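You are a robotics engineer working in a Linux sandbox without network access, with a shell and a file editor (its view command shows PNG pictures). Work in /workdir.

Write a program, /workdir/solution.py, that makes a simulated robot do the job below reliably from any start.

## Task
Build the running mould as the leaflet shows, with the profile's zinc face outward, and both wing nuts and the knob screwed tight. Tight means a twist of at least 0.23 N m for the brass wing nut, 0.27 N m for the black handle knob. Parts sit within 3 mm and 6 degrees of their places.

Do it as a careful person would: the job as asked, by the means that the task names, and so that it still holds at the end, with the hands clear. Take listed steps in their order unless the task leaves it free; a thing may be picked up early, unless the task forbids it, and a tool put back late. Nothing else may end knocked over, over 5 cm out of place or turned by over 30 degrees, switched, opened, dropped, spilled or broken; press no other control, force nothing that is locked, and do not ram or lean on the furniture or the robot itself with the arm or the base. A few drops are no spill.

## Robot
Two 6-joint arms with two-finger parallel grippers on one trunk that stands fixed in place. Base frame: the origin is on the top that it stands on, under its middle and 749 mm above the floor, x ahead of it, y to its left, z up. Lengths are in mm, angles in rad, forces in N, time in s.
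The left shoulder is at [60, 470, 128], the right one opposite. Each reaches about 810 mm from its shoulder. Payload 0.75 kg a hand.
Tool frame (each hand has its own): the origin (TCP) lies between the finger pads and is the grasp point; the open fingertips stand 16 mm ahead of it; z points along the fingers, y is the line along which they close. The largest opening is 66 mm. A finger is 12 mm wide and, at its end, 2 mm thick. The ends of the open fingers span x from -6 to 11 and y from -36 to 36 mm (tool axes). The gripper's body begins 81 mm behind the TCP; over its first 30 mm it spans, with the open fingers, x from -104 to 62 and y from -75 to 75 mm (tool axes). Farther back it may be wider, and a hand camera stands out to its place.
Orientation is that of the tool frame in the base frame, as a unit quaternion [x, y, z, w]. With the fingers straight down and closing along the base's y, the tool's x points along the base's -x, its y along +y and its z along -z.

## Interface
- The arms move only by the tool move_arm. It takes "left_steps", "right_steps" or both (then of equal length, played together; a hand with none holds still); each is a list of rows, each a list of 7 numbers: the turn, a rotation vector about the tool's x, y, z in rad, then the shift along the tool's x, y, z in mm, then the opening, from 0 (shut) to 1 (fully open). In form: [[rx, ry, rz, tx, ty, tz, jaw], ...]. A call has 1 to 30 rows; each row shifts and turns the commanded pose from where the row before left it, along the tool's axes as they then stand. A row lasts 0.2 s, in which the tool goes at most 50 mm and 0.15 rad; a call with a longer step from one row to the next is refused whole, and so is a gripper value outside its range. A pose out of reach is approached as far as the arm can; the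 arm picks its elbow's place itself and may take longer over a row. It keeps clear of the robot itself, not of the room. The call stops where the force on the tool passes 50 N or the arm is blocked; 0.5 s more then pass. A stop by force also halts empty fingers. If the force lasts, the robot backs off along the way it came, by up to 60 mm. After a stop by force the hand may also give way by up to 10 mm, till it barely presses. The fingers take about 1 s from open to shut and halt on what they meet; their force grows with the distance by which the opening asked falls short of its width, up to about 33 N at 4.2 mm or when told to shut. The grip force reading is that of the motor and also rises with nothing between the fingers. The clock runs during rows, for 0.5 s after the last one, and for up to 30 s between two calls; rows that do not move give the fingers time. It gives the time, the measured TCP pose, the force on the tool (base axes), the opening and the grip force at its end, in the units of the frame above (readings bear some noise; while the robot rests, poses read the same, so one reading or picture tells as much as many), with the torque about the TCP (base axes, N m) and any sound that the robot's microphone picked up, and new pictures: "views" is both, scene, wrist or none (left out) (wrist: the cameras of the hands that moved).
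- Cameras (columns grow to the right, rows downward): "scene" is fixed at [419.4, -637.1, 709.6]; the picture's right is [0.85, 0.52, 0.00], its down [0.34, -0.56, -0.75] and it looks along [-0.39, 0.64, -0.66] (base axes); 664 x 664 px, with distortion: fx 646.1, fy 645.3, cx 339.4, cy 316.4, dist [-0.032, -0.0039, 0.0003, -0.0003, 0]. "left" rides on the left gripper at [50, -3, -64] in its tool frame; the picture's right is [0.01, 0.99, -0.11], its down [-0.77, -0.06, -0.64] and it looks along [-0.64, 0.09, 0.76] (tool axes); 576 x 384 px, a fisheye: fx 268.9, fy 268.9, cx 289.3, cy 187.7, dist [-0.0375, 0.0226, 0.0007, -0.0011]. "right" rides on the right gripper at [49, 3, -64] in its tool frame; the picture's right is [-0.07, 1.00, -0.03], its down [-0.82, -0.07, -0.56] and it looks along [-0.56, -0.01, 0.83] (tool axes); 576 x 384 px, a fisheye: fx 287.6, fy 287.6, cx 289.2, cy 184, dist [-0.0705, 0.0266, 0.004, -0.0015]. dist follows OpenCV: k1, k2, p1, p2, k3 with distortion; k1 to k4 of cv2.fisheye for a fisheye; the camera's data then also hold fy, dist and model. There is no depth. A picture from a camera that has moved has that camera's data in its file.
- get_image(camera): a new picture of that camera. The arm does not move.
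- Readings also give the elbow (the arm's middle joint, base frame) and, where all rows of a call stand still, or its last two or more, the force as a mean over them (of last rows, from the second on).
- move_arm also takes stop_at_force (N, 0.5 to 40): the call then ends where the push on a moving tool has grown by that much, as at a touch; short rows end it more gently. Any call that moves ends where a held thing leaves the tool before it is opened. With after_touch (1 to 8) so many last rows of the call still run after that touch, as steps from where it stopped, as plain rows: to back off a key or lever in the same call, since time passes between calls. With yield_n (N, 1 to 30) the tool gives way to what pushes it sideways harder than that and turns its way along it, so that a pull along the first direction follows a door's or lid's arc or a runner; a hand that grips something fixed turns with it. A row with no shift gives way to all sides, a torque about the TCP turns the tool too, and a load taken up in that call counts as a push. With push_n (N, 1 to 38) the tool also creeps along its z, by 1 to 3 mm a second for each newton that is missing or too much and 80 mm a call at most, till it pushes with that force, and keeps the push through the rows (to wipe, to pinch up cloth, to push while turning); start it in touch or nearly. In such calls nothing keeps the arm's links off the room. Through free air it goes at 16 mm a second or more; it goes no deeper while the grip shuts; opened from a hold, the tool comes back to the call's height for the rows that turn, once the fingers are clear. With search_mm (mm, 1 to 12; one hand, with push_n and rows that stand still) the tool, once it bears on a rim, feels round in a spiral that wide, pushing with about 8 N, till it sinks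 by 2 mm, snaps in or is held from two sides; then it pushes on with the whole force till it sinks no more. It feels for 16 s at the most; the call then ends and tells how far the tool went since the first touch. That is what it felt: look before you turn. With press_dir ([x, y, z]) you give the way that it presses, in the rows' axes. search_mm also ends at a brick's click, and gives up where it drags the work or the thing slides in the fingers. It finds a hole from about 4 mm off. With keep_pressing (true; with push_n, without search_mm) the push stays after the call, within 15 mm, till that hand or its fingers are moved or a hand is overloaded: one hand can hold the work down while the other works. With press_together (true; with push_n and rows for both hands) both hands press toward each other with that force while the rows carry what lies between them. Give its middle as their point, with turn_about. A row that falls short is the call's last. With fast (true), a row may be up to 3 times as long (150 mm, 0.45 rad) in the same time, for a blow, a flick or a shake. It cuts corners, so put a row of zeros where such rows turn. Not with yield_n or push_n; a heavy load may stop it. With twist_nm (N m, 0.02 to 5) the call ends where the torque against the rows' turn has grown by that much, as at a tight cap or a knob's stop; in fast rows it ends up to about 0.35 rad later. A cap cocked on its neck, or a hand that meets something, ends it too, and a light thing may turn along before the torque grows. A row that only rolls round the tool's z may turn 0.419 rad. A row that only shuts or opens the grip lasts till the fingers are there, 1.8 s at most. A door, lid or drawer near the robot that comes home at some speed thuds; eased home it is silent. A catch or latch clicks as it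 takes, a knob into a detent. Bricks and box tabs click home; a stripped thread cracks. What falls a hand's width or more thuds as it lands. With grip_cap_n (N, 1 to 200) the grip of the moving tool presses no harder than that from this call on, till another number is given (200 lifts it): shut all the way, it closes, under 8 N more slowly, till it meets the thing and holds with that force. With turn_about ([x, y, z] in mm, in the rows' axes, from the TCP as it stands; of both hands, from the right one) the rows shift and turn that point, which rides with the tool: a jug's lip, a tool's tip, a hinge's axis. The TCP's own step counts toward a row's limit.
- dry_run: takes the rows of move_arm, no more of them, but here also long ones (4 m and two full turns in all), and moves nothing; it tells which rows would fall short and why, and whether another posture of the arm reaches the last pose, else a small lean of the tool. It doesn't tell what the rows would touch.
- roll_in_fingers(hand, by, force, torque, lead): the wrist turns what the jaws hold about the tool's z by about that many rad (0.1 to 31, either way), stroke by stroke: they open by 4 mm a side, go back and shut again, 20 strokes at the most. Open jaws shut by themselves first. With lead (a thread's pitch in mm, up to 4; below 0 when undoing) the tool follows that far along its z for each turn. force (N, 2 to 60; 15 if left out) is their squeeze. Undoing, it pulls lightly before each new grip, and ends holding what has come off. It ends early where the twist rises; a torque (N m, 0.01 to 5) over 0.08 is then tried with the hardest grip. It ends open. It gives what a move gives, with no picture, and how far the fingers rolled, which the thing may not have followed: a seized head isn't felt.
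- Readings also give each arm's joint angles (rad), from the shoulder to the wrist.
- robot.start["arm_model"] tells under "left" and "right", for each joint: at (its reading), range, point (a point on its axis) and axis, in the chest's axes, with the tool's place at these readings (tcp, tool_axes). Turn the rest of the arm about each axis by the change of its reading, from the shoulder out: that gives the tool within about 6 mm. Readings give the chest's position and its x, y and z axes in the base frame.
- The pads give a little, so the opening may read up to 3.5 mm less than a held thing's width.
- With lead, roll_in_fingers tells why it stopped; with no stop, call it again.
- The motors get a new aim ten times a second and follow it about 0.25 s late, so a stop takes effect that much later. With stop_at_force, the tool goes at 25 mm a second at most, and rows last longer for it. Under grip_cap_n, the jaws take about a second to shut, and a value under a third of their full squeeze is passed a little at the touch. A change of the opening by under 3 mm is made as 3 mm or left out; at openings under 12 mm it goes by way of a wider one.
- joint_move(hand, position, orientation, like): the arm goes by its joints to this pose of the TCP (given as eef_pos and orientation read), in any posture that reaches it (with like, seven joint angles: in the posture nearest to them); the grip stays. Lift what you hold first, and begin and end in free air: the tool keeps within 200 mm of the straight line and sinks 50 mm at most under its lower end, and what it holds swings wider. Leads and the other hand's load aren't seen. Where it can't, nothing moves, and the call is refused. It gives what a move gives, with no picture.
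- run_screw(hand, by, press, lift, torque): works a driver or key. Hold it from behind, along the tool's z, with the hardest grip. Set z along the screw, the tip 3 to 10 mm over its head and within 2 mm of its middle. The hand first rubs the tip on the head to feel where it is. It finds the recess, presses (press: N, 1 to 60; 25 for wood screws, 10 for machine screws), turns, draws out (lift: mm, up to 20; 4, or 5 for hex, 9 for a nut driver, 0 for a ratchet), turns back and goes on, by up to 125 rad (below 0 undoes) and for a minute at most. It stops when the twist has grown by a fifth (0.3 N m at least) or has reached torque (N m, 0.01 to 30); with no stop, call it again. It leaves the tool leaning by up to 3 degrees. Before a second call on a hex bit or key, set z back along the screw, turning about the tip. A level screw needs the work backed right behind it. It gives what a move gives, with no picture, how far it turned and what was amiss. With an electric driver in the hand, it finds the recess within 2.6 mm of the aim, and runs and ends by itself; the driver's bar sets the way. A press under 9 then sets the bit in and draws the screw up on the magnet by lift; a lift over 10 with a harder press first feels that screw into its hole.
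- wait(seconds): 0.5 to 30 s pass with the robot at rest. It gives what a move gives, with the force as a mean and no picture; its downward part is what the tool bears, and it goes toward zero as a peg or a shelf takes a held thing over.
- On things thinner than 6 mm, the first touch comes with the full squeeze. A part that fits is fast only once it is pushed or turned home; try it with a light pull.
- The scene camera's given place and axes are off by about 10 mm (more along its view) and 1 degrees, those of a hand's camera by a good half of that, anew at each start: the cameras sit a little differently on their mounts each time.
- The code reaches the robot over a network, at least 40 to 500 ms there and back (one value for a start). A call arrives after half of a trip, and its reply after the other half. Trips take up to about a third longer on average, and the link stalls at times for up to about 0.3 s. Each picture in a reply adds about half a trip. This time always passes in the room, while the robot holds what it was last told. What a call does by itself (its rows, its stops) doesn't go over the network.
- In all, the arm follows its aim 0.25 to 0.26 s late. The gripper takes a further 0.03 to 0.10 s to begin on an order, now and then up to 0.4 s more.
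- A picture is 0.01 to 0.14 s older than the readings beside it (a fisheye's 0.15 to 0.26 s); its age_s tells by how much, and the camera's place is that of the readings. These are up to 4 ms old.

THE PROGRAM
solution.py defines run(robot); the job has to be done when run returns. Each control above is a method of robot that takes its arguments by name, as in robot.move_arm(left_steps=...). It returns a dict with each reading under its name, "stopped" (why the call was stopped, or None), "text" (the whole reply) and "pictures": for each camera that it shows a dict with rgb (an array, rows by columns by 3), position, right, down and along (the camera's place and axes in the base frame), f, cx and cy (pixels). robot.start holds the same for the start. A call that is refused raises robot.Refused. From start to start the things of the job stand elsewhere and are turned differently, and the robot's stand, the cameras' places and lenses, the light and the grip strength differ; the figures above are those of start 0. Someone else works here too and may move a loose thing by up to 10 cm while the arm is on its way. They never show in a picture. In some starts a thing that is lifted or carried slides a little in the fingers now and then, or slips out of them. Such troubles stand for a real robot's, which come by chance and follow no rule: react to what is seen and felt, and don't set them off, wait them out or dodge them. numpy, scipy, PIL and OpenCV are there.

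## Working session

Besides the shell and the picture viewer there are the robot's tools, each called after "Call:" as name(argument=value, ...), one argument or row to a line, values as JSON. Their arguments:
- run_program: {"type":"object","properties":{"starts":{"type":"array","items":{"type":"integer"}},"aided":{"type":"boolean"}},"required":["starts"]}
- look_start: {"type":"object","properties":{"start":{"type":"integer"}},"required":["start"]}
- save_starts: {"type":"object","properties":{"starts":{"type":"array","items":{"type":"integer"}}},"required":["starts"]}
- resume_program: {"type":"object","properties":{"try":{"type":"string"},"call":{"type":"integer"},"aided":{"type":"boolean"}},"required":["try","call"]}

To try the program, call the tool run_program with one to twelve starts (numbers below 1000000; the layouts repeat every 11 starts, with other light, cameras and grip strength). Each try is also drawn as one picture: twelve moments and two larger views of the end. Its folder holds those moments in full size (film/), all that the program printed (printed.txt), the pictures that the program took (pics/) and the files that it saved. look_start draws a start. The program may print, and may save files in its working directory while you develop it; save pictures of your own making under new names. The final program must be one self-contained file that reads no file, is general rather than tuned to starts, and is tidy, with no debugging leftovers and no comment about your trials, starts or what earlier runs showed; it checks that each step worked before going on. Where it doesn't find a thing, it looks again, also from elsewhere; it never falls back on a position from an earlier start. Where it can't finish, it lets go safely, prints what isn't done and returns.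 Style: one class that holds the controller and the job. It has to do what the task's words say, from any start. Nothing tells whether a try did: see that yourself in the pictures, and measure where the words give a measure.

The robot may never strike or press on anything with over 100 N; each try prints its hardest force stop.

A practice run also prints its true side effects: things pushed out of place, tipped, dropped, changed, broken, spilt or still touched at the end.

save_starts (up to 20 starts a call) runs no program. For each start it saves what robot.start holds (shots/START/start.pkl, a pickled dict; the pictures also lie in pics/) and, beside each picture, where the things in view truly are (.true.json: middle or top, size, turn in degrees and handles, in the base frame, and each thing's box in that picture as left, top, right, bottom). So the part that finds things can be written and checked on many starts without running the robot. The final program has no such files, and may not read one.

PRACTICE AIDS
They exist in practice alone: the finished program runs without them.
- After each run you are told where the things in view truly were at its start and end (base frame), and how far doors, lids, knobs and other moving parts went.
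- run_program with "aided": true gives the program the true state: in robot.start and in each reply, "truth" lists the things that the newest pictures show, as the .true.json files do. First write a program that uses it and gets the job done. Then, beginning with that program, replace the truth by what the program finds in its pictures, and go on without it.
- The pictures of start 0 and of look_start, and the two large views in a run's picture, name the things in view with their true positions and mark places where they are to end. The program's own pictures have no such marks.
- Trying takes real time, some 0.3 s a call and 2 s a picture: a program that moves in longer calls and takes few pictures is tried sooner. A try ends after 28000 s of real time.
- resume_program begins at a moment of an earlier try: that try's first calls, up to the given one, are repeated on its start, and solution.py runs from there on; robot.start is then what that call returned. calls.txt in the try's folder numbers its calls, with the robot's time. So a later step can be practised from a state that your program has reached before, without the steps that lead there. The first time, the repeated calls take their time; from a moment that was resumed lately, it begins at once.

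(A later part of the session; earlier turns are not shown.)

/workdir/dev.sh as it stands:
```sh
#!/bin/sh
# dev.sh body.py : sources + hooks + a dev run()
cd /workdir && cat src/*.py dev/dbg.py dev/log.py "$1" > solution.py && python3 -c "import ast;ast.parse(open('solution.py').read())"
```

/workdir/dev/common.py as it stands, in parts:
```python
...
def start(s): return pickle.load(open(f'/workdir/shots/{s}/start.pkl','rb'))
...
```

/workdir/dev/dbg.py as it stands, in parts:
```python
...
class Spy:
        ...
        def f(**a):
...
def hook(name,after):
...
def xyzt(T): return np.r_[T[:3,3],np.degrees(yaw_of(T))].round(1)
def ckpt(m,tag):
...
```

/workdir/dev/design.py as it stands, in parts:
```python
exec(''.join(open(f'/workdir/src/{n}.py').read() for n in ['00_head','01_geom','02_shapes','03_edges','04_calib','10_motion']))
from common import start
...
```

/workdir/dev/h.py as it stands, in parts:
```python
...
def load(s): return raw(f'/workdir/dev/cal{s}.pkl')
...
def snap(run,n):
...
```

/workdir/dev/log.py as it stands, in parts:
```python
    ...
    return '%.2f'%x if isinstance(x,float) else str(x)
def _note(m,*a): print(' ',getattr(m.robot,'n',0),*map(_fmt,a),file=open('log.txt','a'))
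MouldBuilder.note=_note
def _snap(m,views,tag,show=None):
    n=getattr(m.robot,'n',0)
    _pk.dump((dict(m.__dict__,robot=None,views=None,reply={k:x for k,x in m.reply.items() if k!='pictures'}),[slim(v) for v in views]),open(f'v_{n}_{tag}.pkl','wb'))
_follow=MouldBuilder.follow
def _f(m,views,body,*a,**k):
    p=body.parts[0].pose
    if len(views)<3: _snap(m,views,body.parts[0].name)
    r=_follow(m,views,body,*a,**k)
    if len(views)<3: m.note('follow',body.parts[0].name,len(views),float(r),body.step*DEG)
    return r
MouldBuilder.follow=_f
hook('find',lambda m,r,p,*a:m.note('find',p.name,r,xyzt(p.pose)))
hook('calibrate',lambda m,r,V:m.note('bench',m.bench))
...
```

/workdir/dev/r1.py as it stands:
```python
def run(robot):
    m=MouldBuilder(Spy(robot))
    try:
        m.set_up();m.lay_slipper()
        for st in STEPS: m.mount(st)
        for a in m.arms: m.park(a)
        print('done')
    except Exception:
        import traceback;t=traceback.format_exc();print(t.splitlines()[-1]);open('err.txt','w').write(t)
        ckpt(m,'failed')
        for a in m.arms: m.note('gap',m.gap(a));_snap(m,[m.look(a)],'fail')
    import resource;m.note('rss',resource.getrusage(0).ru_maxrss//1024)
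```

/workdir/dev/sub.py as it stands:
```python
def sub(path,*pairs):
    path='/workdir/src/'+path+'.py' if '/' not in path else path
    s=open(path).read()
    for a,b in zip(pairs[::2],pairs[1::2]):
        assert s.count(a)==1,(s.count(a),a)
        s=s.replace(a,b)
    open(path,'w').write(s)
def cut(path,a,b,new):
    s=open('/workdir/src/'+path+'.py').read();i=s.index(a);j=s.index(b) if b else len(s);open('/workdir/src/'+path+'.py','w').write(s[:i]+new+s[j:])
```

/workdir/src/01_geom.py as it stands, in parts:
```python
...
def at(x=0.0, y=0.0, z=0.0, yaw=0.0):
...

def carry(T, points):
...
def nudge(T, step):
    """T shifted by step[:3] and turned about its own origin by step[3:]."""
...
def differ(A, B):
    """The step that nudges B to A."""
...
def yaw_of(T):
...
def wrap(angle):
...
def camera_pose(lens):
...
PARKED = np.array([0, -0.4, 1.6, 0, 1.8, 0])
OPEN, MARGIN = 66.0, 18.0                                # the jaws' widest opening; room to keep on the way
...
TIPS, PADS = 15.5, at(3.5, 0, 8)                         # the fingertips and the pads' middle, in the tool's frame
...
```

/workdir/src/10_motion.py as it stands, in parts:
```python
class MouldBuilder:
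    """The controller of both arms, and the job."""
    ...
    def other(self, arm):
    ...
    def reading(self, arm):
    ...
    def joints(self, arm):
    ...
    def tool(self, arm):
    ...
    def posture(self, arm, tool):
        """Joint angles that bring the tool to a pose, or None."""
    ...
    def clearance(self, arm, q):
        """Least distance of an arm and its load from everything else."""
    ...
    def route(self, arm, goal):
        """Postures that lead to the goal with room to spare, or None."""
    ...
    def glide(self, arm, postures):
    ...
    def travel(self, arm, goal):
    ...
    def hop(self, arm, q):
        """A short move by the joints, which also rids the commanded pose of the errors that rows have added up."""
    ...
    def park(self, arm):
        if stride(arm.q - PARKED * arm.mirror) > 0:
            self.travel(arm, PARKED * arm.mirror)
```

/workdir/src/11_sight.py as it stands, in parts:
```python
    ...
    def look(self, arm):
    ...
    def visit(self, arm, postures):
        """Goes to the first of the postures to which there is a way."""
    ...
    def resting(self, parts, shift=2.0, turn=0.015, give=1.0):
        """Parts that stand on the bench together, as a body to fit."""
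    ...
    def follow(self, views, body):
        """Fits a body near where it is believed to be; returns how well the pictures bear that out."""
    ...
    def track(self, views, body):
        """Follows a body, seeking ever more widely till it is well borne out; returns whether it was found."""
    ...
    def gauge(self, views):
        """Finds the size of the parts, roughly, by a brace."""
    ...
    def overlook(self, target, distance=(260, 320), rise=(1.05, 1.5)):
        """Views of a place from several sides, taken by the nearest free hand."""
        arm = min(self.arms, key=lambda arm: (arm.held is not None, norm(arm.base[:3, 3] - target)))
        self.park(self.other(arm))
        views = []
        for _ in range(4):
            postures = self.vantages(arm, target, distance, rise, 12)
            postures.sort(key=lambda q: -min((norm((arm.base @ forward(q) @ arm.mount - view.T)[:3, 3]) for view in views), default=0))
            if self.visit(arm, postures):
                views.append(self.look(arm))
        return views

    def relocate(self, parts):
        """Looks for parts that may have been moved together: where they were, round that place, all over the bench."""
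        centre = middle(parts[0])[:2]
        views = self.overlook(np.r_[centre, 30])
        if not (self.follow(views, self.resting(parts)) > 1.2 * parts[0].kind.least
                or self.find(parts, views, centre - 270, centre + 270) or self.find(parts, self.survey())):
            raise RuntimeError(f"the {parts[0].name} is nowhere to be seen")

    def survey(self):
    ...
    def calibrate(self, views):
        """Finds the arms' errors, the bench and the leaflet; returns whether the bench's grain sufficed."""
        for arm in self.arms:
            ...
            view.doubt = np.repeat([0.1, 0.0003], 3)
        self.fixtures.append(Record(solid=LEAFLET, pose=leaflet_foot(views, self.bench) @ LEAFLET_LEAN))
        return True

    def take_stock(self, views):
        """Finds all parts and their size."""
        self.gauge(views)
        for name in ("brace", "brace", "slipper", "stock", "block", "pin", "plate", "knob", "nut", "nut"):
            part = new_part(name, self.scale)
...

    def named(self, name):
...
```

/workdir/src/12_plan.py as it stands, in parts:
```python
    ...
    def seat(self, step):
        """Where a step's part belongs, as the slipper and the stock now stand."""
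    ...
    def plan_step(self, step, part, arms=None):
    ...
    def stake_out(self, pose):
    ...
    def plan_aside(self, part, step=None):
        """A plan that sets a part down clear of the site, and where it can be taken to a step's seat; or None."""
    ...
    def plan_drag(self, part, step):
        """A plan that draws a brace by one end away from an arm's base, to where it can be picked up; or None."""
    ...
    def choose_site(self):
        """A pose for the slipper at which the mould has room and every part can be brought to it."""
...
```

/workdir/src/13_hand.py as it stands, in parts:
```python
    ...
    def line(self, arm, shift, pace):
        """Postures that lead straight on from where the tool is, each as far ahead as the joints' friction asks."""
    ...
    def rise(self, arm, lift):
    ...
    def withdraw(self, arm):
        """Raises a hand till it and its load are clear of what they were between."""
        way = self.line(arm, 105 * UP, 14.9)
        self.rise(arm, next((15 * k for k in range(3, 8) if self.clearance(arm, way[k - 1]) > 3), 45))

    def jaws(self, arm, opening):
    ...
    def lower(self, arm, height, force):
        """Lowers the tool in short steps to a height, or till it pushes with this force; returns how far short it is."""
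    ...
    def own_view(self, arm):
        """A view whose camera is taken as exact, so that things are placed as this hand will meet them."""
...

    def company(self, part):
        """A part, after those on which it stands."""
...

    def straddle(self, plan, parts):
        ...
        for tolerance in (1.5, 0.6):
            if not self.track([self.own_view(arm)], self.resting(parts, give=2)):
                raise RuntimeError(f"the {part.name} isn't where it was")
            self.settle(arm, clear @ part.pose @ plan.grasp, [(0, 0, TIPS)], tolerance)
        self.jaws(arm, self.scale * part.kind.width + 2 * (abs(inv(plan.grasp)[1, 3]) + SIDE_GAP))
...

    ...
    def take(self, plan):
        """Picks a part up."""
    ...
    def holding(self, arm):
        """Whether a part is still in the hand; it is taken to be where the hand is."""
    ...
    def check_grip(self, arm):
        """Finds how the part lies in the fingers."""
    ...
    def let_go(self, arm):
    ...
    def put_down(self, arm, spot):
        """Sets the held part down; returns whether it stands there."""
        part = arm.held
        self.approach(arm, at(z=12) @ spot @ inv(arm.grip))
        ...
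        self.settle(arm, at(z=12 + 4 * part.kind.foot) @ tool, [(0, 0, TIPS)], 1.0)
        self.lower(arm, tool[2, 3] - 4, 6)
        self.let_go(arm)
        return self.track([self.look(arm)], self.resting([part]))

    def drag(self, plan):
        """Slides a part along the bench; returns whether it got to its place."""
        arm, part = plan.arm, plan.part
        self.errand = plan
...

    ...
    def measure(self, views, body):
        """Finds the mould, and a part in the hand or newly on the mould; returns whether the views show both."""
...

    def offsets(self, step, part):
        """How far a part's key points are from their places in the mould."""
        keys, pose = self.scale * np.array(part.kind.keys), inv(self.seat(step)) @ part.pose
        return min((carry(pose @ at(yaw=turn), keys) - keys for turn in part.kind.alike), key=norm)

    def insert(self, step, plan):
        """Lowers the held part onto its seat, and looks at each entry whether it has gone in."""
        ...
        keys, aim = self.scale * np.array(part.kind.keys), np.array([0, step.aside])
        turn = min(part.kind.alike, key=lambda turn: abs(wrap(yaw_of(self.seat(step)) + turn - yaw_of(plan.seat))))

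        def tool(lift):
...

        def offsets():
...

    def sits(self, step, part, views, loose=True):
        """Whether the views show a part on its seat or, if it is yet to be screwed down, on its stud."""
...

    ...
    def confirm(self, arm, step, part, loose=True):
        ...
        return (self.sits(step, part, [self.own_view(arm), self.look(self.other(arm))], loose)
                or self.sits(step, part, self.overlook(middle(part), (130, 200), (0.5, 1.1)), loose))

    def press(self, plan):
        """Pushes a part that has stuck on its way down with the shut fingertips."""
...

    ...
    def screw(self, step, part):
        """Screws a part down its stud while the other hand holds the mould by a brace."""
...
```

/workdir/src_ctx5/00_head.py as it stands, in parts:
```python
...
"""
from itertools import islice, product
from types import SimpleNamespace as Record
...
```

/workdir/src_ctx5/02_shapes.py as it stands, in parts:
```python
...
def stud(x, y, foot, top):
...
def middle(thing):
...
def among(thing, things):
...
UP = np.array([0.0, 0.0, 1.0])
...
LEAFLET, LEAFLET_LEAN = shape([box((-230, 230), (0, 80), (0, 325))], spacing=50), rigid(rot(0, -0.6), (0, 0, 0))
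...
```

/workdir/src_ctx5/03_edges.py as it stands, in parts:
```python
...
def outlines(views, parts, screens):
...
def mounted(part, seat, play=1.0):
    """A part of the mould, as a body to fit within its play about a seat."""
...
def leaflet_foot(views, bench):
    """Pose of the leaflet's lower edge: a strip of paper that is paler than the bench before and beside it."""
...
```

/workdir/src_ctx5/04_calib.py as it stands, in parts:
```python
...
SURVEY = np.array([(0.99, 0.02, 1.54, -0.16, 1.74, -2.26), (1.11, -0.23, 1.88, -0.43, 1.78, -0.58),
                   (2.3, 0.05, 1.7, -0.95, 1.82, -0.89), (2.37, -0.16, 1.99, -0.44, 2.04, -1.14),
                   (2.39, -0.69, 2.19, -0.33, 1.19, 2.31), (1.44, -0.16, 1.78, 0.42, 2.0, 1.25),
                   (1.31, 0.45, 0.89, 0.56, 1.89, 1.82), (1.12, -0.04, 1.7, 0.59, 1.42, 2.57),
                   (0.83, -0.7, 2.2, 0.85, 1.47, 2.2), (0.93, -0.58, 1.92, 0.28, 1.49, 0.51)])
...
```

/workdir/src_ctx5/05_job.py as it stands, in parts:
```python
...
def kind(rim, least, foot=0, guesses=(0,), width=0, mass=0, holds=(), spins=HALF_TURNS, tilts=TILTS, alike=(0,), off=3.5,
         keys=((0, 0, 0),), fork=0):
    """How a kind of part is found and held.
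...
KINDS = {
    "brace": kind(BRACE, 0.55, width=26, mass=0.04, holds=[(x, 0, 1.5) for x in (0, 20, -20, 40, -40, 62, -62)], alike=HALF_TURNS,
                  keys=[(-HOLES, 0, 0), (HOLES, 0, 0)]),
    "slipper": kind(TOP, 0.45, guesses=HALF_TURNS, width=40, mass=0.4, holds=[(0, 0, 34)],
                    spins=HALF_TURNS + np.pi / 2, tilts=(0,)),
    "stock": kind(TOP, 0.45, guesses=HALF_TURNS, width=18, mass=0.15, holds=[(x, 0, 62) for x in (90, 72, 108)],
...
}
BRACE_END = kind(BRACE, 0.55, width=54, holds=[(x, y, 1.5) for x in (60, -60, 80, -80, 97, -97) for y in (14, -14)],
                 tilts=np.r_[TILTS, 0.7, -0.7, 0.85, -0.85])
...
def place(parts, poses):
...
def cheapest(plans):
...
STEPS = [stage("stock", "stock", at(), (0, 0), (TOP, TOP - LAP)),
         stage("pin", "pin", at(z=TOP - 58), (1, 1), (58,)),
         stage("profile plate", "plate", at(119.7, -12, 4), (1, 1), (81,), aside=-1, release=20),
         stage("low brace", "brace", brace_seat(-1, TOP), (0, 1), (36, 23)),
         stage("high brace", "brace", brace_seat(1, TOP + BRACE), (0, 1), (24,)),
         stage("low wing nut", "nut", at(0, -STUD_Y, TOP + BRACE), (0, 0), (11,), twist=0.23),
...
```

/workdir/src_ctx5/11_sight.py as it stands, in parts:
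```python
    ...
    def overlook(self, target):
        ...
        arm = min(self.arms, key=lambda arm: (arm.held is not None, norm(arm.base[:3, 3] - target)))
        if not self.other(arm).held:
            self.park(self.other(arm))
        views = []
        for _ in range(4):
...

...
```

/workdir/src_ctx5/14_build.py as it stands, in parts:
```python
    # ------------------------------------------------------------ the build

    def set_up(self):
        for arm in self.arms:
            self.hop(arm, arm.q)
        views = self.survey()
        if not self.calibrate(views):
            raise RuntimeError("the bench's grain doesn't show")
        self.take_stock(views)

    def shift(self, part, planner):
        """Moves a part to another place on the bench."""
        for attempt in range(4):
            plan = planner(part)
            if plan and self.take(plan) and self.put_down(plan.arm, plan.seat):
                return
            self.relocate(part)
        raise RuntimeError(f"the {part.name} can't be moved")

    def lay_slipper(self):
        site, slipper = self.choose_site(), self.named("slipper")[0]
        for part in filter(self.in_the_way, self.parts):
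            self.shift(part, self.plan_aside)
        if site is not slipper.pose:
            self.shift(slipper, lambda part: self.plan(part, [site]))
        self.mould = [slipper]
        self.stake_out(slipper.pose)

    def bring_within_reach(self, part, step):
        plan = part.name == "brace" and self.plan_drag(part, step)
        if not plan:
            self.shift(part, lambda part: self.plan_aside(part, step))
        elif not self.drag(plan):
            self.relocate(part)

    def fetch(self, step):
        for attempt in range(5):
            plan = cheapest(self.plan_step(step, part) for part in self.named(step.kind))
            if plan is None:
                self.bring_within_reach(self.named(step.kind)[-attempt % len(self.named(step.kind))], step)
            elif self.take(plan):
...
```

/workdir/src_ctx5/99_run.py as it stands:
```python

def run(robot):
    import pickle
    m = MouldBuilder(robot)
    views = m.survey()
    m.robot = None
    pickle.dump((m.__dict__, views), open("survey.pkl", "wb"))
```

```bash
cd /workdir/dev && python3 - <<'EOF'
from sub import *
sub('13_hand','''        way = self.line(arm, 105 * UP, 14.9)
        self.rise(arm, next((15 * k for k in range(3, 8) if self.clearance(arm, way[k - 1]) > 3), 45))
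''','''        ends = ((lift, self.posture(arm, at(z=lift) @ self.tool(arm))) for lift in range(45, 120, 15))
        self.rise(arm, next((lift for lift, q in ends if q is not None and self.clearance(arm, q) > 3), 45))
''',
'''        """Sets the held part down; returns whether it stands there."""
''','',
'''        self.lower(arm, tool[2, 3] - 4, 6)
        self.let_go(arm)
        return self.track([self.look(arm)], self.resting([part]))
''','''        self.lower(arm, tool[2, 3] - 4, 6)
        self.let_go(arm)
        self.sight(arm, [part])
''',
'''        """Slides a part along the bench; returns whether it got to its place."""
''','''        """Slides a part along the bench."""
''',
'''        self.let_go(arm)
        return self.track([self.look(arm)], self.resting([part]))
''','''        self.let_go(arm)
        self.sight(arm, [part])
''',
'''            if not self.track([self.own_view(arm)], self.resting(parts, give=2)):
                raise RuntimeError(f"the {part.name} isn't where it was")
''','''            self.sight(arm, parts)
''',
'''    def company(self, part):''','''    def sight(self, arm, parts):
        if not self.track([self.own_view(arm)], self.resting(parts, give=2)):
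            raise RuntimeError(f"the {parts[-1].name} isn't where it should be")

    def company(self, part):''',
'self.overlook(middle(part), (130, 200), (0.5, 1.1))','self.close_up(part)')
sub('11_sight','''        self.park(self.other(arm))
        views = []''','''        if not self.other(arm).held:
            self.park(self.other(arm))
        views = []''',
'''    def relocate(self''','''    def close_up(self, part):
        return self.overlook(middle(part), (130, 200), (0.5, 1.1))

    def relocate(self''',
'''        views = []
        for arm in self.arms:
            self.park(arm)
        for arm in self.arms:
            for q in SURVEY * arm.mirror:
                self.glide(arm, [q])
                views.append(self.look(arm))
                views[-1].bracket = inv(self.reading(arm)) @ camera_pose(arm.lens)
            self.park(arm)
''','''        views = []
        for arm in [arm for arm in self.arms if not arm.held]:
            self.stand_back()
            for q in SURVEY * arm.mirror:
                if self.clearance(arm, q) > 10 and self.visit(arm, [q]):
                    views.append(self.look(arm))
                    views[-1].bracket = inv(self.reading(arm)) @ camera_pose(arm.lens)
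        self.stand_back()
''',
'self.fixtures.append(Record(solid=LEAFLET, pose=leaflet_foot(views, self.bench) @ LEAFLET_LEAN))','self.fixtures[2:] = [Record(solid=LEAFLET, pose=leaflet_foot(views, self.bench) @ LEAFLET_LEAN)]',
'''        self.gauge(views)
        for name in ("brace", "brace", "slipper", "stock", "block", "pin", "plate", "knob", "nut", "nut"):''','''        self.parts = []
        self.gauge(views)
        for name in KIT:''')
sub('05_job','BRACE_END =','KIT = ("brace", "brace", "slipper", "stock", "block", "pin", "plate", "knob", "nut", "nut")\nBRACE_END =')
sub('10_motion','''            self.travel(arm, PARKED * arm.mirror)

''','''            self.travel(arm, PARKED * arm.mirror)

    def stand_back(self):
        for arm in sorted(self.arms, key=lambda arm: -self.tool(arm)[2, 3]):
            if not arm.held:
                self.park(arm)
''')
open('/workdir/src/14_build.py','w').write('''    # ------------------------------------------------------------ the build

    def set_up(self):
        for arm in self.arms:
            self.hop(arm, arm.q)
        views = self.survey()
        if not self.calibrate(views):
            raise RuntimeError("the bench's grain doesn't show")
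        self.take_stock(views)

    def shift(self, plan):
        """Moves a part to another place on the bench."""
        if plan is None:
            raise RuntimeError("no hand can move a part that has to be moved")
        self.take(plan)
        self.put_down(plan.arm, plan.seat)

    def lay_slipper(self):
        site, slipper = self.choose_site(), self.named("slipper")[0]
        for part in filter(self.in_the_way, self.parts):
            self.shift(self.plan_aside(part))
        if site is not slipper.pose:
            self.shift(self.plan(slipper, [site]))
        self.mould = [slipper]
        self.stake_out(slipper.pose)

    def fetch(self, step):
        """Picks up a part for a step, if need be after moving it to where a hand can take it to its seat."""
        parts = self.named(step.kind)
        for attempt in range(3):
            if plan := cheapest(self.plan_step(step, part) for part in parts):
                return self.take(plan)
            if plan := cheapest(self.plan_drag(part, step) for part in parts if part.name == "brace"):
                self.drag(plan)
            else:
                self.shift(cheapest(self.plan_aside(part, step) for part in parts))
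        raise RuntimeError(f"the {step.name} is out of reach")

    def set_on(self, step):
        """Brings a part to a step's seat and leaves it there."""
        if not any(arm.held for arm in self.arms):
            self.fetch(step)
        plan = self.errand
        self.insert(step, plan)
        self.let_go(plan.arm)
        if self.confirm(plan.arm, step, plan.part):
            return plan.part
        if not step.twist and abs(self.offsets(step, plan.part)[:, :2]).max() < 4:
            self.press(plan)
        raise RuntimeError(f"the {step.name} didn't sit right")

    def mount(self, step):
        there = [part for part in self.named(step.kind) if self.in_place(step, part)]
        part = there[0] if there else self.set_on(step)
        if step.twist:
            self.screw(step, part)
        self.mould.append(part)

    def advance(self):
        """Does the next piece of the job."""
        if len(self.parts) < len(KIT):
            self.set_up()
        elif not self.mould:
            self.lay_slipper()
        else:
            self.mount(STEPS[len(self.mould) - 1])
        self.errand = None

    # ------------------------------------------------------------ mishaps

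    def free_hands(self):
        for arm in self.arms:
            arm.mishaps.append(self.tool(arm))
            self.hop(arm, self.joints(arm))
            if self.holding(arm):
                self.withdraw(arm)
            elif arm.opening < OPEN or self.clearance(arm, arm.q) < MARGIN:
                self.let_go(arm)
        self.stand_back()

    def put_back(self):
        if self.errand and self.errand.arm.held:
            self.put_down(self.errand.arm, self.errand.home)

    def lay_down(self):
        for arm in filter(self.holding, self.arms):
            self.lower(arm, self.bench + TIPS, 8)
            self.let_go(arm)

    def retrieve(self, part):
        """Looks where the mould is, and where a part has got to that is in no hand."""
        parts = self.company(part)
        if among(parts[0], self.mould):
            self.relocate(parts)
            if self.drop_to_rest(STEPS[len(self.mould) - 1], part, self.close_up(part)):
                return
        elif self.mould:
            self.relocate(self.mould)
        for name in ("block", "pin", "plate") if part.kind.foot else ():
            for thing in self.named(name):
                self.relocate([thing])
        if not part.kind.foot:
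            self.relocate([part])

    def recover(self):
        """Gets from a mishap to where the present piece of the job can be begun again."""
        self.free_hands()
        plan = self.errand
        if plan and plan.arm.held and plan.home[2, 3] < self.bench + 2.5 and not plan.part.kind.foot:
            self.put_back()
        if plan and plan.arm.held:
            self.relocate(self.mould)
            self.check_grip(plan.arm)
        elif plan:
            self.retrieve(plan.part)
            self.mould = self.mould if len(self.mould) > 1 else []

    def build(self):
        """Does the job piece by piece, and lets go safely if one keeps failing."""
        faults, mishaps = (RuntimeError, ValueError, self.robot.Refused), 0
        while len(self.mould) <= len(STEPS) and mishaps < 8:
            try:
                if mishaps:
                    self.recover()
                self.advance()
                mishaps = 0
            except faults as fault:
                print(f"Mishap: {fault}.")
                self.note("MISHAP", fault)
                mishaps += 1
        for action in [self.free_hands, self.put_back, self.lay_down] * bool(mishaps) + [self.stand_back] * 2:
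            with suppress(*faults):
                action()
        undone = (["slipper"] + [step.name for step in STEPS])[len(self.mould):]
        print(f"Not done: {', '.join(undone)}." if undone else "The running mould is built and screwed tight.")

''')
open('/workdir/src/99_run.py','w').write('''
def run(robot):
    MouldBuilder(robot).build()
''')
sub('00_head','from itertools','from contextlib import suppress\nfrom itertools')
cut('13_hand','    def sits(self','    def press(self','''    def drop_to_rest(self, step, part, views):
        """Finds a part between where it was let go and its seat; returns whether the views show it."""
        trials, height = [], self.offsets(step, part)[:, 2].mean()
        for part.pose in [at(z=-drop) @ part.pose for drop in np.linspace(height, 0, 1 + int(abs(height) / 4))]:
            trials.append((self.follow(views, mounted(part, part.pose, 2)) - 0.01 * len(trials), part.pose))
        part.pose = max(trials, key=first)[1]
        return self.measure(views, mounted(part, part.pose, 2))

    def in_place(self, step, part, loose=True):
        """Whether a part is on its seat or, if it is yet to be screwed down, on its stud."""
        off, height = self.offsets(step, part), self.scale * step.entries[0] - 1 if loose and step.twist else 2.7
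        return norm(off[:, :2], axis=1).max() < 3 and abs(off[:, 2]).max() < height

    def confirm(self, arm, step, part, loose=True):
        """Whether a part that a hand has just left sits right: seen from where the hands are, or else from all round."""
        def sits(views):
            return self.drop_to_rest(step, part, views) and self.in_place(step, part, loose)

        return sits([self.own_view(arm), self.look(self.other(arm))]) or sits(self.close_up(part))

''')
EOF
cd /workdir && grep -n "def mounted" -A6 src/03_edges.py; grep -h "released\|seated" runs/026_*/log.txt | cut -c1-80 | awk '{printf "%s |", $0} NR%4==0{print ""}' | head -40
```

```text
105:def mounted(part, seat, play=1.0):
106-    """A part of the mould, as a body to fit within its play about a seat."""
107-    pivot = at(*seat[:3, 3], yaw_of(part.pose))
108-    return Record(parts=[part], pivot=pivot, step=differ(inv(pivot) @ part.pose, at()), loose=np.full(6, 0.7),
109-                  spread=play * np.array([0.6, 0.6, 0.4, 0.004, 0.004, 0.1 if part.name == "nut" else 0.007]))
110-
111-
  342 released [0.5 -0.1 -0.0 0.5 0.2 -0.0] |  342 seated [0.5 -0.1 -0.0 0.5 0.2 -0.0] |  399 released [-7.4 12.5 0.2] |  399 seated [-7.4 12.5 0.2] |
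  490 released [-3.1 -2.9 6.9 -3.2 0.3 6.2] |  490 seated [-3.1 -2.9 6.9 -3.2 0.3 6.2] |  572 released [0.7 1.8 -0.4 0.7 1.5 -0.1] |  572 seated [0.7 1.8 -0.4 0.7 1.5 -0.1] |
  284 released [0.3 -0.3 0.1 0.3 -0.5 0.1] |  284 seated [0.3 -0.3 0.1 0.3 -0.5 0.1] |  339 released [-1.1 1.6 -0.2] |  339 seated [-1.1 1.6 -0.2] |
  556 released [-0.6 -0.9 12.8 -0.6 -1.7 13.6] |  556 seated [-0.6 -0.9 12.8 -0.6 -1.7 13.6] |  628 released [0.1 0.9 -0.3 0.1 0.8 -0.6] |  628 seated [0.1 0.9 -0.3 0.1 0.8 -0.6] |
  697 released [-0.0 1.3 -0.2 -0.0 0.5 -1.7] |  697 seated [-0.0 1.3 -0.2 -0.0 0.5 -1.7] |  758 released [-0.1 0.1 7.2] |  883 seated [0.0 -0.1 -0.1] |
  970 released [-0.2 0.4 7.7] |  1088 seated [-0.1 0.3 0.4] |  1142 released [-0.4 0.6 7.7] |  1291 seated [-0.3 0.4 1.0] |
  294 released [0.1 -0.6 -0.7 -0.2 -0.5 -0.7] |  294 seated [0.1 -0.6 -0.7 -0.2 -0.5 -0.7] |  471 released [-0.6 1.3 0.2] |  471 seated [-0.6 1.3 0.2] |
  562 released [2.4 0.3 2.1 2.4 -0.1 5.2] |  562 seated [2.4 0.3 2.1 2.4 -0.1 5.2] |  630 released [1.0 0.5 -0.3 1.0 -0.9 -0.2] |  630 seated [1.0 0.5 -0.3 1.0 -0.9 -0.2] |
  708 released [0.7 0.1 0.2 0.7 -1.0 0.3] |  708 seated [0.7 0.1 0.2 0.7 -1.0 0.3] |  771 released [-0.2 -0.2 6.4] |  884 seated [-0.3 -0.2 0.1] |
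  934 released [0.2 0.1 6.6] |  1041 seated [-0.1 0.1 0.6] |  1100 released [0.6 0.2 6.4] |  1218 seated [0.1 0.4 -0.1] |
  284 released [0.2 -0.3 -0.3 0.2 -0.4 -0.3] |  284 seated [0.2 -0.3 -0.3 0.2 -0.4 -0.3] |  334 released [4.0 0.7 -0.3] |  334 seated [4.0 0.7 -0.3] |
  396 released [-0.7 0.0 0.9 -0.7 0.9 0.5] |  396 seated [-0.7 0.0 0.9 -0.7 0.9 0.5] |  463 released [-0.6 1.1 -0.2 -0.6 0.4 -0.2] |  463 seated [-0.6 1.1 -0.2 -0.6 0.4 -0.2] |
  530 released [0.1 0.5 -0.3 0.1 0.1 -0.1] |  530 seated [0.1 0.5 -0.3 0.1 0.1 -0.1] |  597 released [-0.0 -0.1 6.4] |  701 seated [-0.3 0.3 -0.0] |
  781 released [-0.2 0.0 6.4] |  901 seated [-0.1 0.2 0.4] |  946 released [0.1 0.0 6.7] |  1076 seated [-0.4 -0.3 0.1] |
  249 released [-0.4 -0.1 -0.1 -0.5 -0.1 -0.1] |  249 seated [-0.4 -0.1 -0.1 -0.5 -0.1 -0.1] |  314 released [1.3 4.2 -0.6] |  314 seated [1.3 4.2 -0.6] |
  311 released [-0.2 0.1 -0.1 -0.2 0.0 -0.1] |  311 seated [-0.2 0.1 -0.1 -0.2 0.0 -0.1] |  395 released [2.4 -1.8 -0.2] |  395 seated [2.4 -1.8 -0.2] |
  459 released [0.6 -2.3 1.0 0.6 0.3 0.6] |  459 seated [0.6 -2.3 1.0 0.6 0.3 0.6] |  528 released [1.0 0.2 -0.4 1.0 -0.9 0.6] |  528 seated [1.0 0.2 -0.4 1.0 -0.9 0.6] |
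  276 released [-0.2 0.5 0.2 -0.2 0.4 0.2] |  276 seated [-0.2 0.5 0.2 -0.2 0.4 0.2] |  356 released [-1.6 -0.4 -0.4] |  356 seated [-1.6 -0.4 -0.4] |
  430 released [1.0 -0.4 2.3 1.0 -0.9 5.3] |  430 seated [1.0 -0.4 2.3 1.0 -0.9 5.3] |  505 released [0.8 -0.7 -0.8 0.8 -1.2 -0.1] |  505 seated [0.8 -0.7 -0.8 0.8 -1.2 -0.1] |
  879 released [1.1 -0.2 -1.1 1.1 -0.1 -0.0] |  879 seated [1.1 -0.2 -1.1 1.1 -0.1 -0.0] |  922 released [-0.2 -0.2 5.7] |  1022 seated [-0.1 -0.1 0.2] |
  1108 released [0.0 0.3 5.6] |  1223 seated [-0.0 0.2 0.3] |  1308 released [0.4 0.2 5.9] |  369 released [0.8 0.4 -0.2 0.6 0.3 -0.2] |
  369 seated [0.8 0.4 -0.2 0.6 0.3 -0.2] |  430 released [3.6 1.7 -0.0] |  430 seated [3.6 1.7 -0.0] |  479 released [-2.2 -1.2 16.8 -2.2 -1.8 16.1] |
  479 seated [-2.2 -1.2 16.8 -2.2 -1.8 16.1] |  540 released [0.9 0.6 -0.2 0.9 -0.9 1.1] |  540 seated [0.9 0.6 -0.2 0.9 -0.9 1.1] |  611 released [0.2 0.9 -0.5 0.2 0.8 0.0] |
  611 seated [0.2 0.9 -0.5 0.2 0.8 0.0] |  671 released [-0.1 -0.1 5.9] |  784 seated [-0.1 0.1 0.1] |  840 released [-0.1 0.1 5.9] |
  951 seated [0.0 0.6 0.1] |
```

```bash
cd /workdir/dev && python3 - <<'EOF'
from sub import *
sub('13_hand','''        trials, height = [], self.offsets(step, part)[:, 2].mean()
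        for part.pose in [at(z=-drop) @ part.pose for drop in np.linspace(height, 0, 1 + int(abs(height) / 4))]:
''','''        seat = self.seat(step) @ at(yaw=self.turn_to(step, part.pose))
        trials, off = [], differ(part.pose, seat)
        for part.pose in [nudge(seat, share * off) for share in np.linspace(0, 1, 2 + int(abs(off[2]) / 6))]:
''',
'''        turn = min(part.kind.alike, key=lambda turn: abs(wrap(yaw_of(self.seat(step)) + turn - yaw_of(plan.seat))))
''','''        turn = self.turn_to(step, plan.seat)
''',
'''    def offsets(self, step, part):
        """How far a part's key points are from their places in the mould."""
        keys, pose = self.scale * np.array(part.kind.keys), inv(self.seat(step)) @ part.pose
        return min((carry(pose @ at(yaw=turn), keys) - keys for turn in part.kind.alike), key=norm)
''','''    def turn_to(self, step, pose):
        """Of the turns that leave a step's part as it was, the one that brings its seat nearest to a pose."""
        return min(KINDS[step.kind].alike, key=lambda turn: abs(wrap(yaw_of(self.seat(step)) + turn - yaw_of(pose))))

    def offsets(self, step, part):
        """How far a part's key points are from their places in the mould."""
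        keys = self.scale * np.array(part.kind.keys)
        return carry(inv(self.seat(step)) @ part.pose @ at(yaw=-self.turn_to(step, part.pose)), keys) - keys
''')
EOF
cat > rel.py <<'EOF'
from h import *
import re
for d in sorted(glob.glob('/workdir/runs/%s_*'%sys.argv[1])):
    if not os.path.exists(d+'/log.txt'): continue
    ns=[l.split()[0] for l in open(d+'/log.txt') if ' released ' in l]
    for n in ns[1:3]:
        m,V,name=snap(os.path.basename(d),n);st=STEPS[len(m.mould)-1];p=m.named(st.kind)[0]
        L=[];f=MouldBuilder.follow
        def g(m,v,b): r=f(m,v,b);L.append(r);return r
        MouldBuilder.follow=g
        r=m.drop_to_rest(st,p,V);MouldBuilder.follow=f
        print(d[-7:],n,name,r,m.offsets(st,p).ravel().round(1),np.round(L,2),[len(e.points) for e in outlines(V,[p],m.parts)])
EOF
python3 rel.py 026; grep -h "TRUE \(plate\|slipper\)\|bench\|scale" ../runs/026_start1[2349]/log.txt | cut -c1-70 | awk '{printf "%s |", $0} NR%3==0{print ""}'
```

```text
start11 399 pin True [-0.3  0.3 -0.6] [0.98 0.82 0.99 1.08] [40, 40]
start11 490 plate True [ 0.3 -1.3  0.3  0.3 -0.2  0.7] [0.78 0.43 0.26 0.23 0.79 0.86] [142, 220]
start12 339 pin True [-0.5 -0.5 -0.4] [1.03 0.97 1.03 0.94] [40, 40]
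start12 556 plate True [ 0.  -1.1 -0.8  0.  -0.5 -0.7] [0.66 0.55 0.35 0.26 0.69 0.75] [145, 217]
start14 471 pin True [-0.5  0.3 -1. ] [0.75 0.69 0.81 0.69] [38, 38]
start14 562 plate True [ 0.7 -0.6 -0.7  0.7 -0.6 -1.2] [0.57 0.57 0.31 0.16 0.56 0.76] [95, 120]
start15 334 pin True [ 1. -1. -0.] [0.76 0.68 0.79 0.85] [40, 40]
start15 396 plate True [-1.   0.2  0.1 -1.   1.  -0.8] [0.71 0.61 0.25 0.18 0.7  0.9 ] [63, 100]
start16 314 pin True [-0.3  0.2 -0.8] [0.84 0.81 0.87 0.88] [38, 38]
start17 395 pin True [ 2.3 -1.7 -0.3] [0.97 1.04 1.07 1.06] [40, 23]
start17 459 plate True [ 0.5 -2.1  0.5  0.5  0.5 -0.3] [0.82 0.39 0.25 0.19 0.82 0.98] [188, 200]
start18 356 pin True [-0.6  0.1 -0.4] [1.01 1.02 1.02 0.79] [40, 40]
start18 430 plate True [-0.6 -0.6 -0.6 -0.6  0.1 -0.8] [0.62 0.52 0.2  0.2  0.62 0.9 ] [182, 87]
start19 430 pin True [ 3.6  1.7 -0.1] [0.72 0.87 0.9  0.84] [43, 30]
start19 479 plate True [ 0.  -1.6  0.1  0.   0.2 -0.2] [0.48 0.27 0.21 0.26 0.52 0.56 0.56 0.56 0.56 0.56] [169, 190]
  10 TRUE slipper [15.0, -126.0, 52.0] yaw 92.00 tilt 0 |  10 TRUE plate [118.0, 172.0, 49.0] yaw -91.00 tilt 0 |  92 bench -5.48 |
  92 scale 0.97 |  196 TRUE slipper [15.0, -133.0, 84.0] yaw 92.00 tilt 2 |  201 TRUE slipper [188.0, -31.0, 92.0] yaw 70.00 tilt 1 |
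  210 TRUE slipper [184.0, -31.0, 52.0] yaw 70.00 tilt 0 |  307 TRUE plate [118.0, 177.0, 49.0] yaw -92.00 tilt 0 |  362 TRUE plate [123.0, 179.0, 49.0] yaw -93.00 tilt 0 |
  396 TRUE plate [122.0, 186.0, 49.0] yaw -94.00 tilt 0 |  514 TRUE plate [123.0, 193.0, 86.0] yaw -94.00 tilt 2 |  523 TRUE plate [238.0, 76.0, 140.0] yaw 69.00 tilt 1 |
  535 TRUE plate [239.0, 76.0, 135.0] yaw 70.00 tilt 1 |  541 TRUE plate [239.0, 77.0, 120.0] yaw 70.00 tilt 1 |  547 TRUE plate [239.0, 75.0, 64.0] yaw 70.00 tilt 1 |
  554 TRUE plate [238.0, 76.0, 49.0] yaw 69.00 tilt 0 |  961 TRUE slipper [185.0, -27.0, 52.0] yaw 68.00 tilt 0 |  10 TRUE slipper [142.0, 180.0, 58.0] yaw -88.00 tilt 0 |
  10 TRUE plate [138.0, -150.0, 55.0] yaw 86.00 tilt 0 |  92 bench -1.30 |  92 scale 1.01 |
  145 TRUE slipper [139.0, 187.0, 76.0] yaw -88.00 tilt 1 |  149 TRUE slipper [201.0, 63.0, 83.0] yaw -70.00 tilt 9 |  161 TRUE slipper [200.0, 60.0, 58.0] yaw -70.00 tilt 0 |
  10 TRUE slipper [112.0, -106.0, 56.0] yaw 81.00 tilt 0 |  10 TRUE plate [109.0, 236.0, 53.0] yaw -84.00 tilt 0 |  92 bench -2.48 |
  92 scale 0.98 |  180 TRUE slipper [111.0, -112.0, 87.0] yaw 81.00 tilt 3 |  184 TRUE slipper [242.0, -36.0, 92.0] yaw 150.00 tilt 0 |
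  193 TRUE slipper [242.0, -34.0, 56.0] yaw 150.00 tilt 0 |  316 TRUE plate [108.0, 243.0, 53.0] yaw -84.00 tilt 0 |  493 TRUE plate [109.0, 249.0, 90.0] yaw -85.00 tilt 2 |
  501 TRUE plate [153.0, 38.0, 144.0] yaw 150.00 tilt 1 |  511 TRUE plate [149.0, 37.0, 141.0] yaw 150.00 tilt 1 |  547 TRUE plate [150.0, 38.0, 126.0] yaw 149.00 tilt 0 |
  553 TRUE plate [149.0, 38.0, 68.0] yaw 149.00 tilt 0 |  560 TRUE plate [148.0, 38.0, 53.0] yaw 149.00 tilt 0 |  1091 TRUE slipper [241.0, -30.0, 56.0] yaw 148.00 tilt 0 |
  1091 TRUE plate [148.0, 44.0, 54.0] yaw 147.00 tilt 1 |  10 TRUE slipper [99.0, -156.0, 54.0] yaw 94.00 tilt 0 |  10 TRUE plate [58.0, 217.0, 52.0] yaw -66.00 tilt 0 |
  92 bench -3.75 |  92 scale 0.96 |  275 TRUE slipper [98.0, -163.0, 87.0] yaw 94.00 tilt 2 |
  279 TRUE slipper [182.0, -74.0, 91.0] yaw 71.00 tilt 0 |  289 TRUE slipper [184.0, -74.0, 54.0] yaw 70.00 tilt 0 |  388 TRUE plate [57.0, 222.0, 52.0] yaw -65.00 tilt 0 |
  449 TRUE plate [59.0, 227.0, 90.0] yaw -66.00 tilt 1 |  457 TRUE plate [236.0, 31.0, 140.0] yaw 70.00 tilt 0 |  463 TRUE plate [236.0, 31.0, 123.0] yaw 70.00 tilt 0 |
  470 TRUE plate [235.0, 32.0, 66.0] yaw 70.00 tilt 0 |  477 TRUE plate [235.0, 32.0, 52.0] yaw 70.00 tilt 0 |
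```

```bash
cd /workdir/dev && python3 - <<'EOF'
from sub import *
sub('13_hand','''        for part.pose in [nudge(seat, share * off) for share in np.linspace(0, 1, 2 + int(abs(off[2]) / 6))]:
            trials.append((self.follow(views, mounted(part, part.pose, 2)) - 0.01 * len(trials), part.pose))
''','''        for share in np.linspace(0, 1, 2 + int(abs(off[2]) / 8)):
            part.pose = nudge(seat, share * off)
            trials.append((self.follow(views, mounted(part, part.pose, 2)) - 0.1 * share, part.pose))
''','axis=1).max() < 3 and abs(off','axis=1).max() < 6 and abs(off')
sub('./log.py',"hook('find',lambda m,r,p,*a:m.note('find',p.name,r,xyzt(p.pose)))","hook('find',lambda m,r,p,*a:m.note('find',p[0].name,r,xyzt(p[0].pose)))\nhook('drop_to_rest',lambda m,r,st,p,V:m.note('rest',r,len(V),m.offsets(st,p)))\nhook('relocate',lambda m,r,p:m.note('relocated',p[0].name,xyzt(p[0].pose)))",
"def _note(m,*a): print(' ',getattr(m.robot,'n',0),*map(_fmt,a),file=open('log.txt','a'))",
"""def _note(m,*a):
    print(' ',getattr(m.robot,'n',0),*map(_fmt,a),file=open('log.txt','a'))
    if a[0]=='MISHAP':
        import traceback;print(m.robot.n,traceback.format_exc(),file=open('err.txt','a'));ckpt(m,'mishap')""",
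"    if len(views)<3: _snap(m,views,body.parts[0].name)","    if len(views)<5: _snap(m,views,body.parts[0].name)",
"    if len(views)<3: m.note('follow'","    if len(views)<5: m.note('follow'",
"""    n=getattr(m.robot,'n',0)
""","""    n=getattr(m.robot,'n',0)
    if n in _snapped: return
    _snapped.add(n)
""","def _snap(m,","_snapped=set()\ndef _snap(m,")
open('r1.py','w').write('''def run(robot):
    m=MouldBuilder(Spy(robot))
    try: m.build()
    except Exception:
        import traceback;t=traceback.format_exc();print(t.splitlines()[-1]);open('err.txt','a').write(t)
        ckpt(m,'failed')
    import resource;m.note('rss',resource.getrusage(0).ru_maxrss//1024)
''')
EOF
cat > t1.py <<'EOF'
from h import *
import types
st=pickle.load(open(sorted(glob.glob('/workdir/shots/*/start.pkl'))[0],'rb'))
for f in sorted(glob.glob('/workdir/shots/*/start.pkl'))[:4]:
  m=MouldBuilder(Record(start=pickle.load(open(f,'rb'))))
  for a in m.arms: print(len(m.route(a,PARKED*a.mirror)),end=' ');a.q=PARKED*a.mirror
  for a in m.arms:
    for q in list(SURVEY*a.mirror)+[PARKED*a.mirror]:
        print('%d/%d'%(m.clearance(a,q),len(m.route(a,q))),end=' ');a.q=q
  print()
EOF
python3 t1.py; ls ../shots | wc -l
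```

```text
1 1 60/1 60/1 52/1 60/1 60/1 60/1 60/1 60/1 60/1 60/1 60/1 60/1 60/1 52/1 60/1 60/1 60/1 60/1 60/1 60/1 60/1 60/1 
1 1 60/1 60/1 52/1 60/1 60/1 60/1 60/1 60/1 60/1 60/1 60/1 60/1 60/1 52/1 60/1 60/1 60/1 60/1 60/1 60/1 60/1 60/1 
1 1 60/1 60/1 52/1 60/1 60/1 60/1 60/1 60/1 60/1 60/1 60/1 60/1 60/1 52/1 60/1 60/1 60/1 60/1 60/1 60/1 60/1 60/1 
1 1 60/1 60/1 52/1 60/1 60/1 60/1 60/1 60/1 60/1 60/1 60/1 60/1 60/1 52/1 60/1 60/1 60/1 60/1 60/1 60/1 60/1 60/1 
20
```

```bash
cd /workdir
./dev.sh dev/r1.py && rm -rf runs/01[0-9]_start4/pics runs/02[0-5]_*/pics
```

```text
(no output)
```

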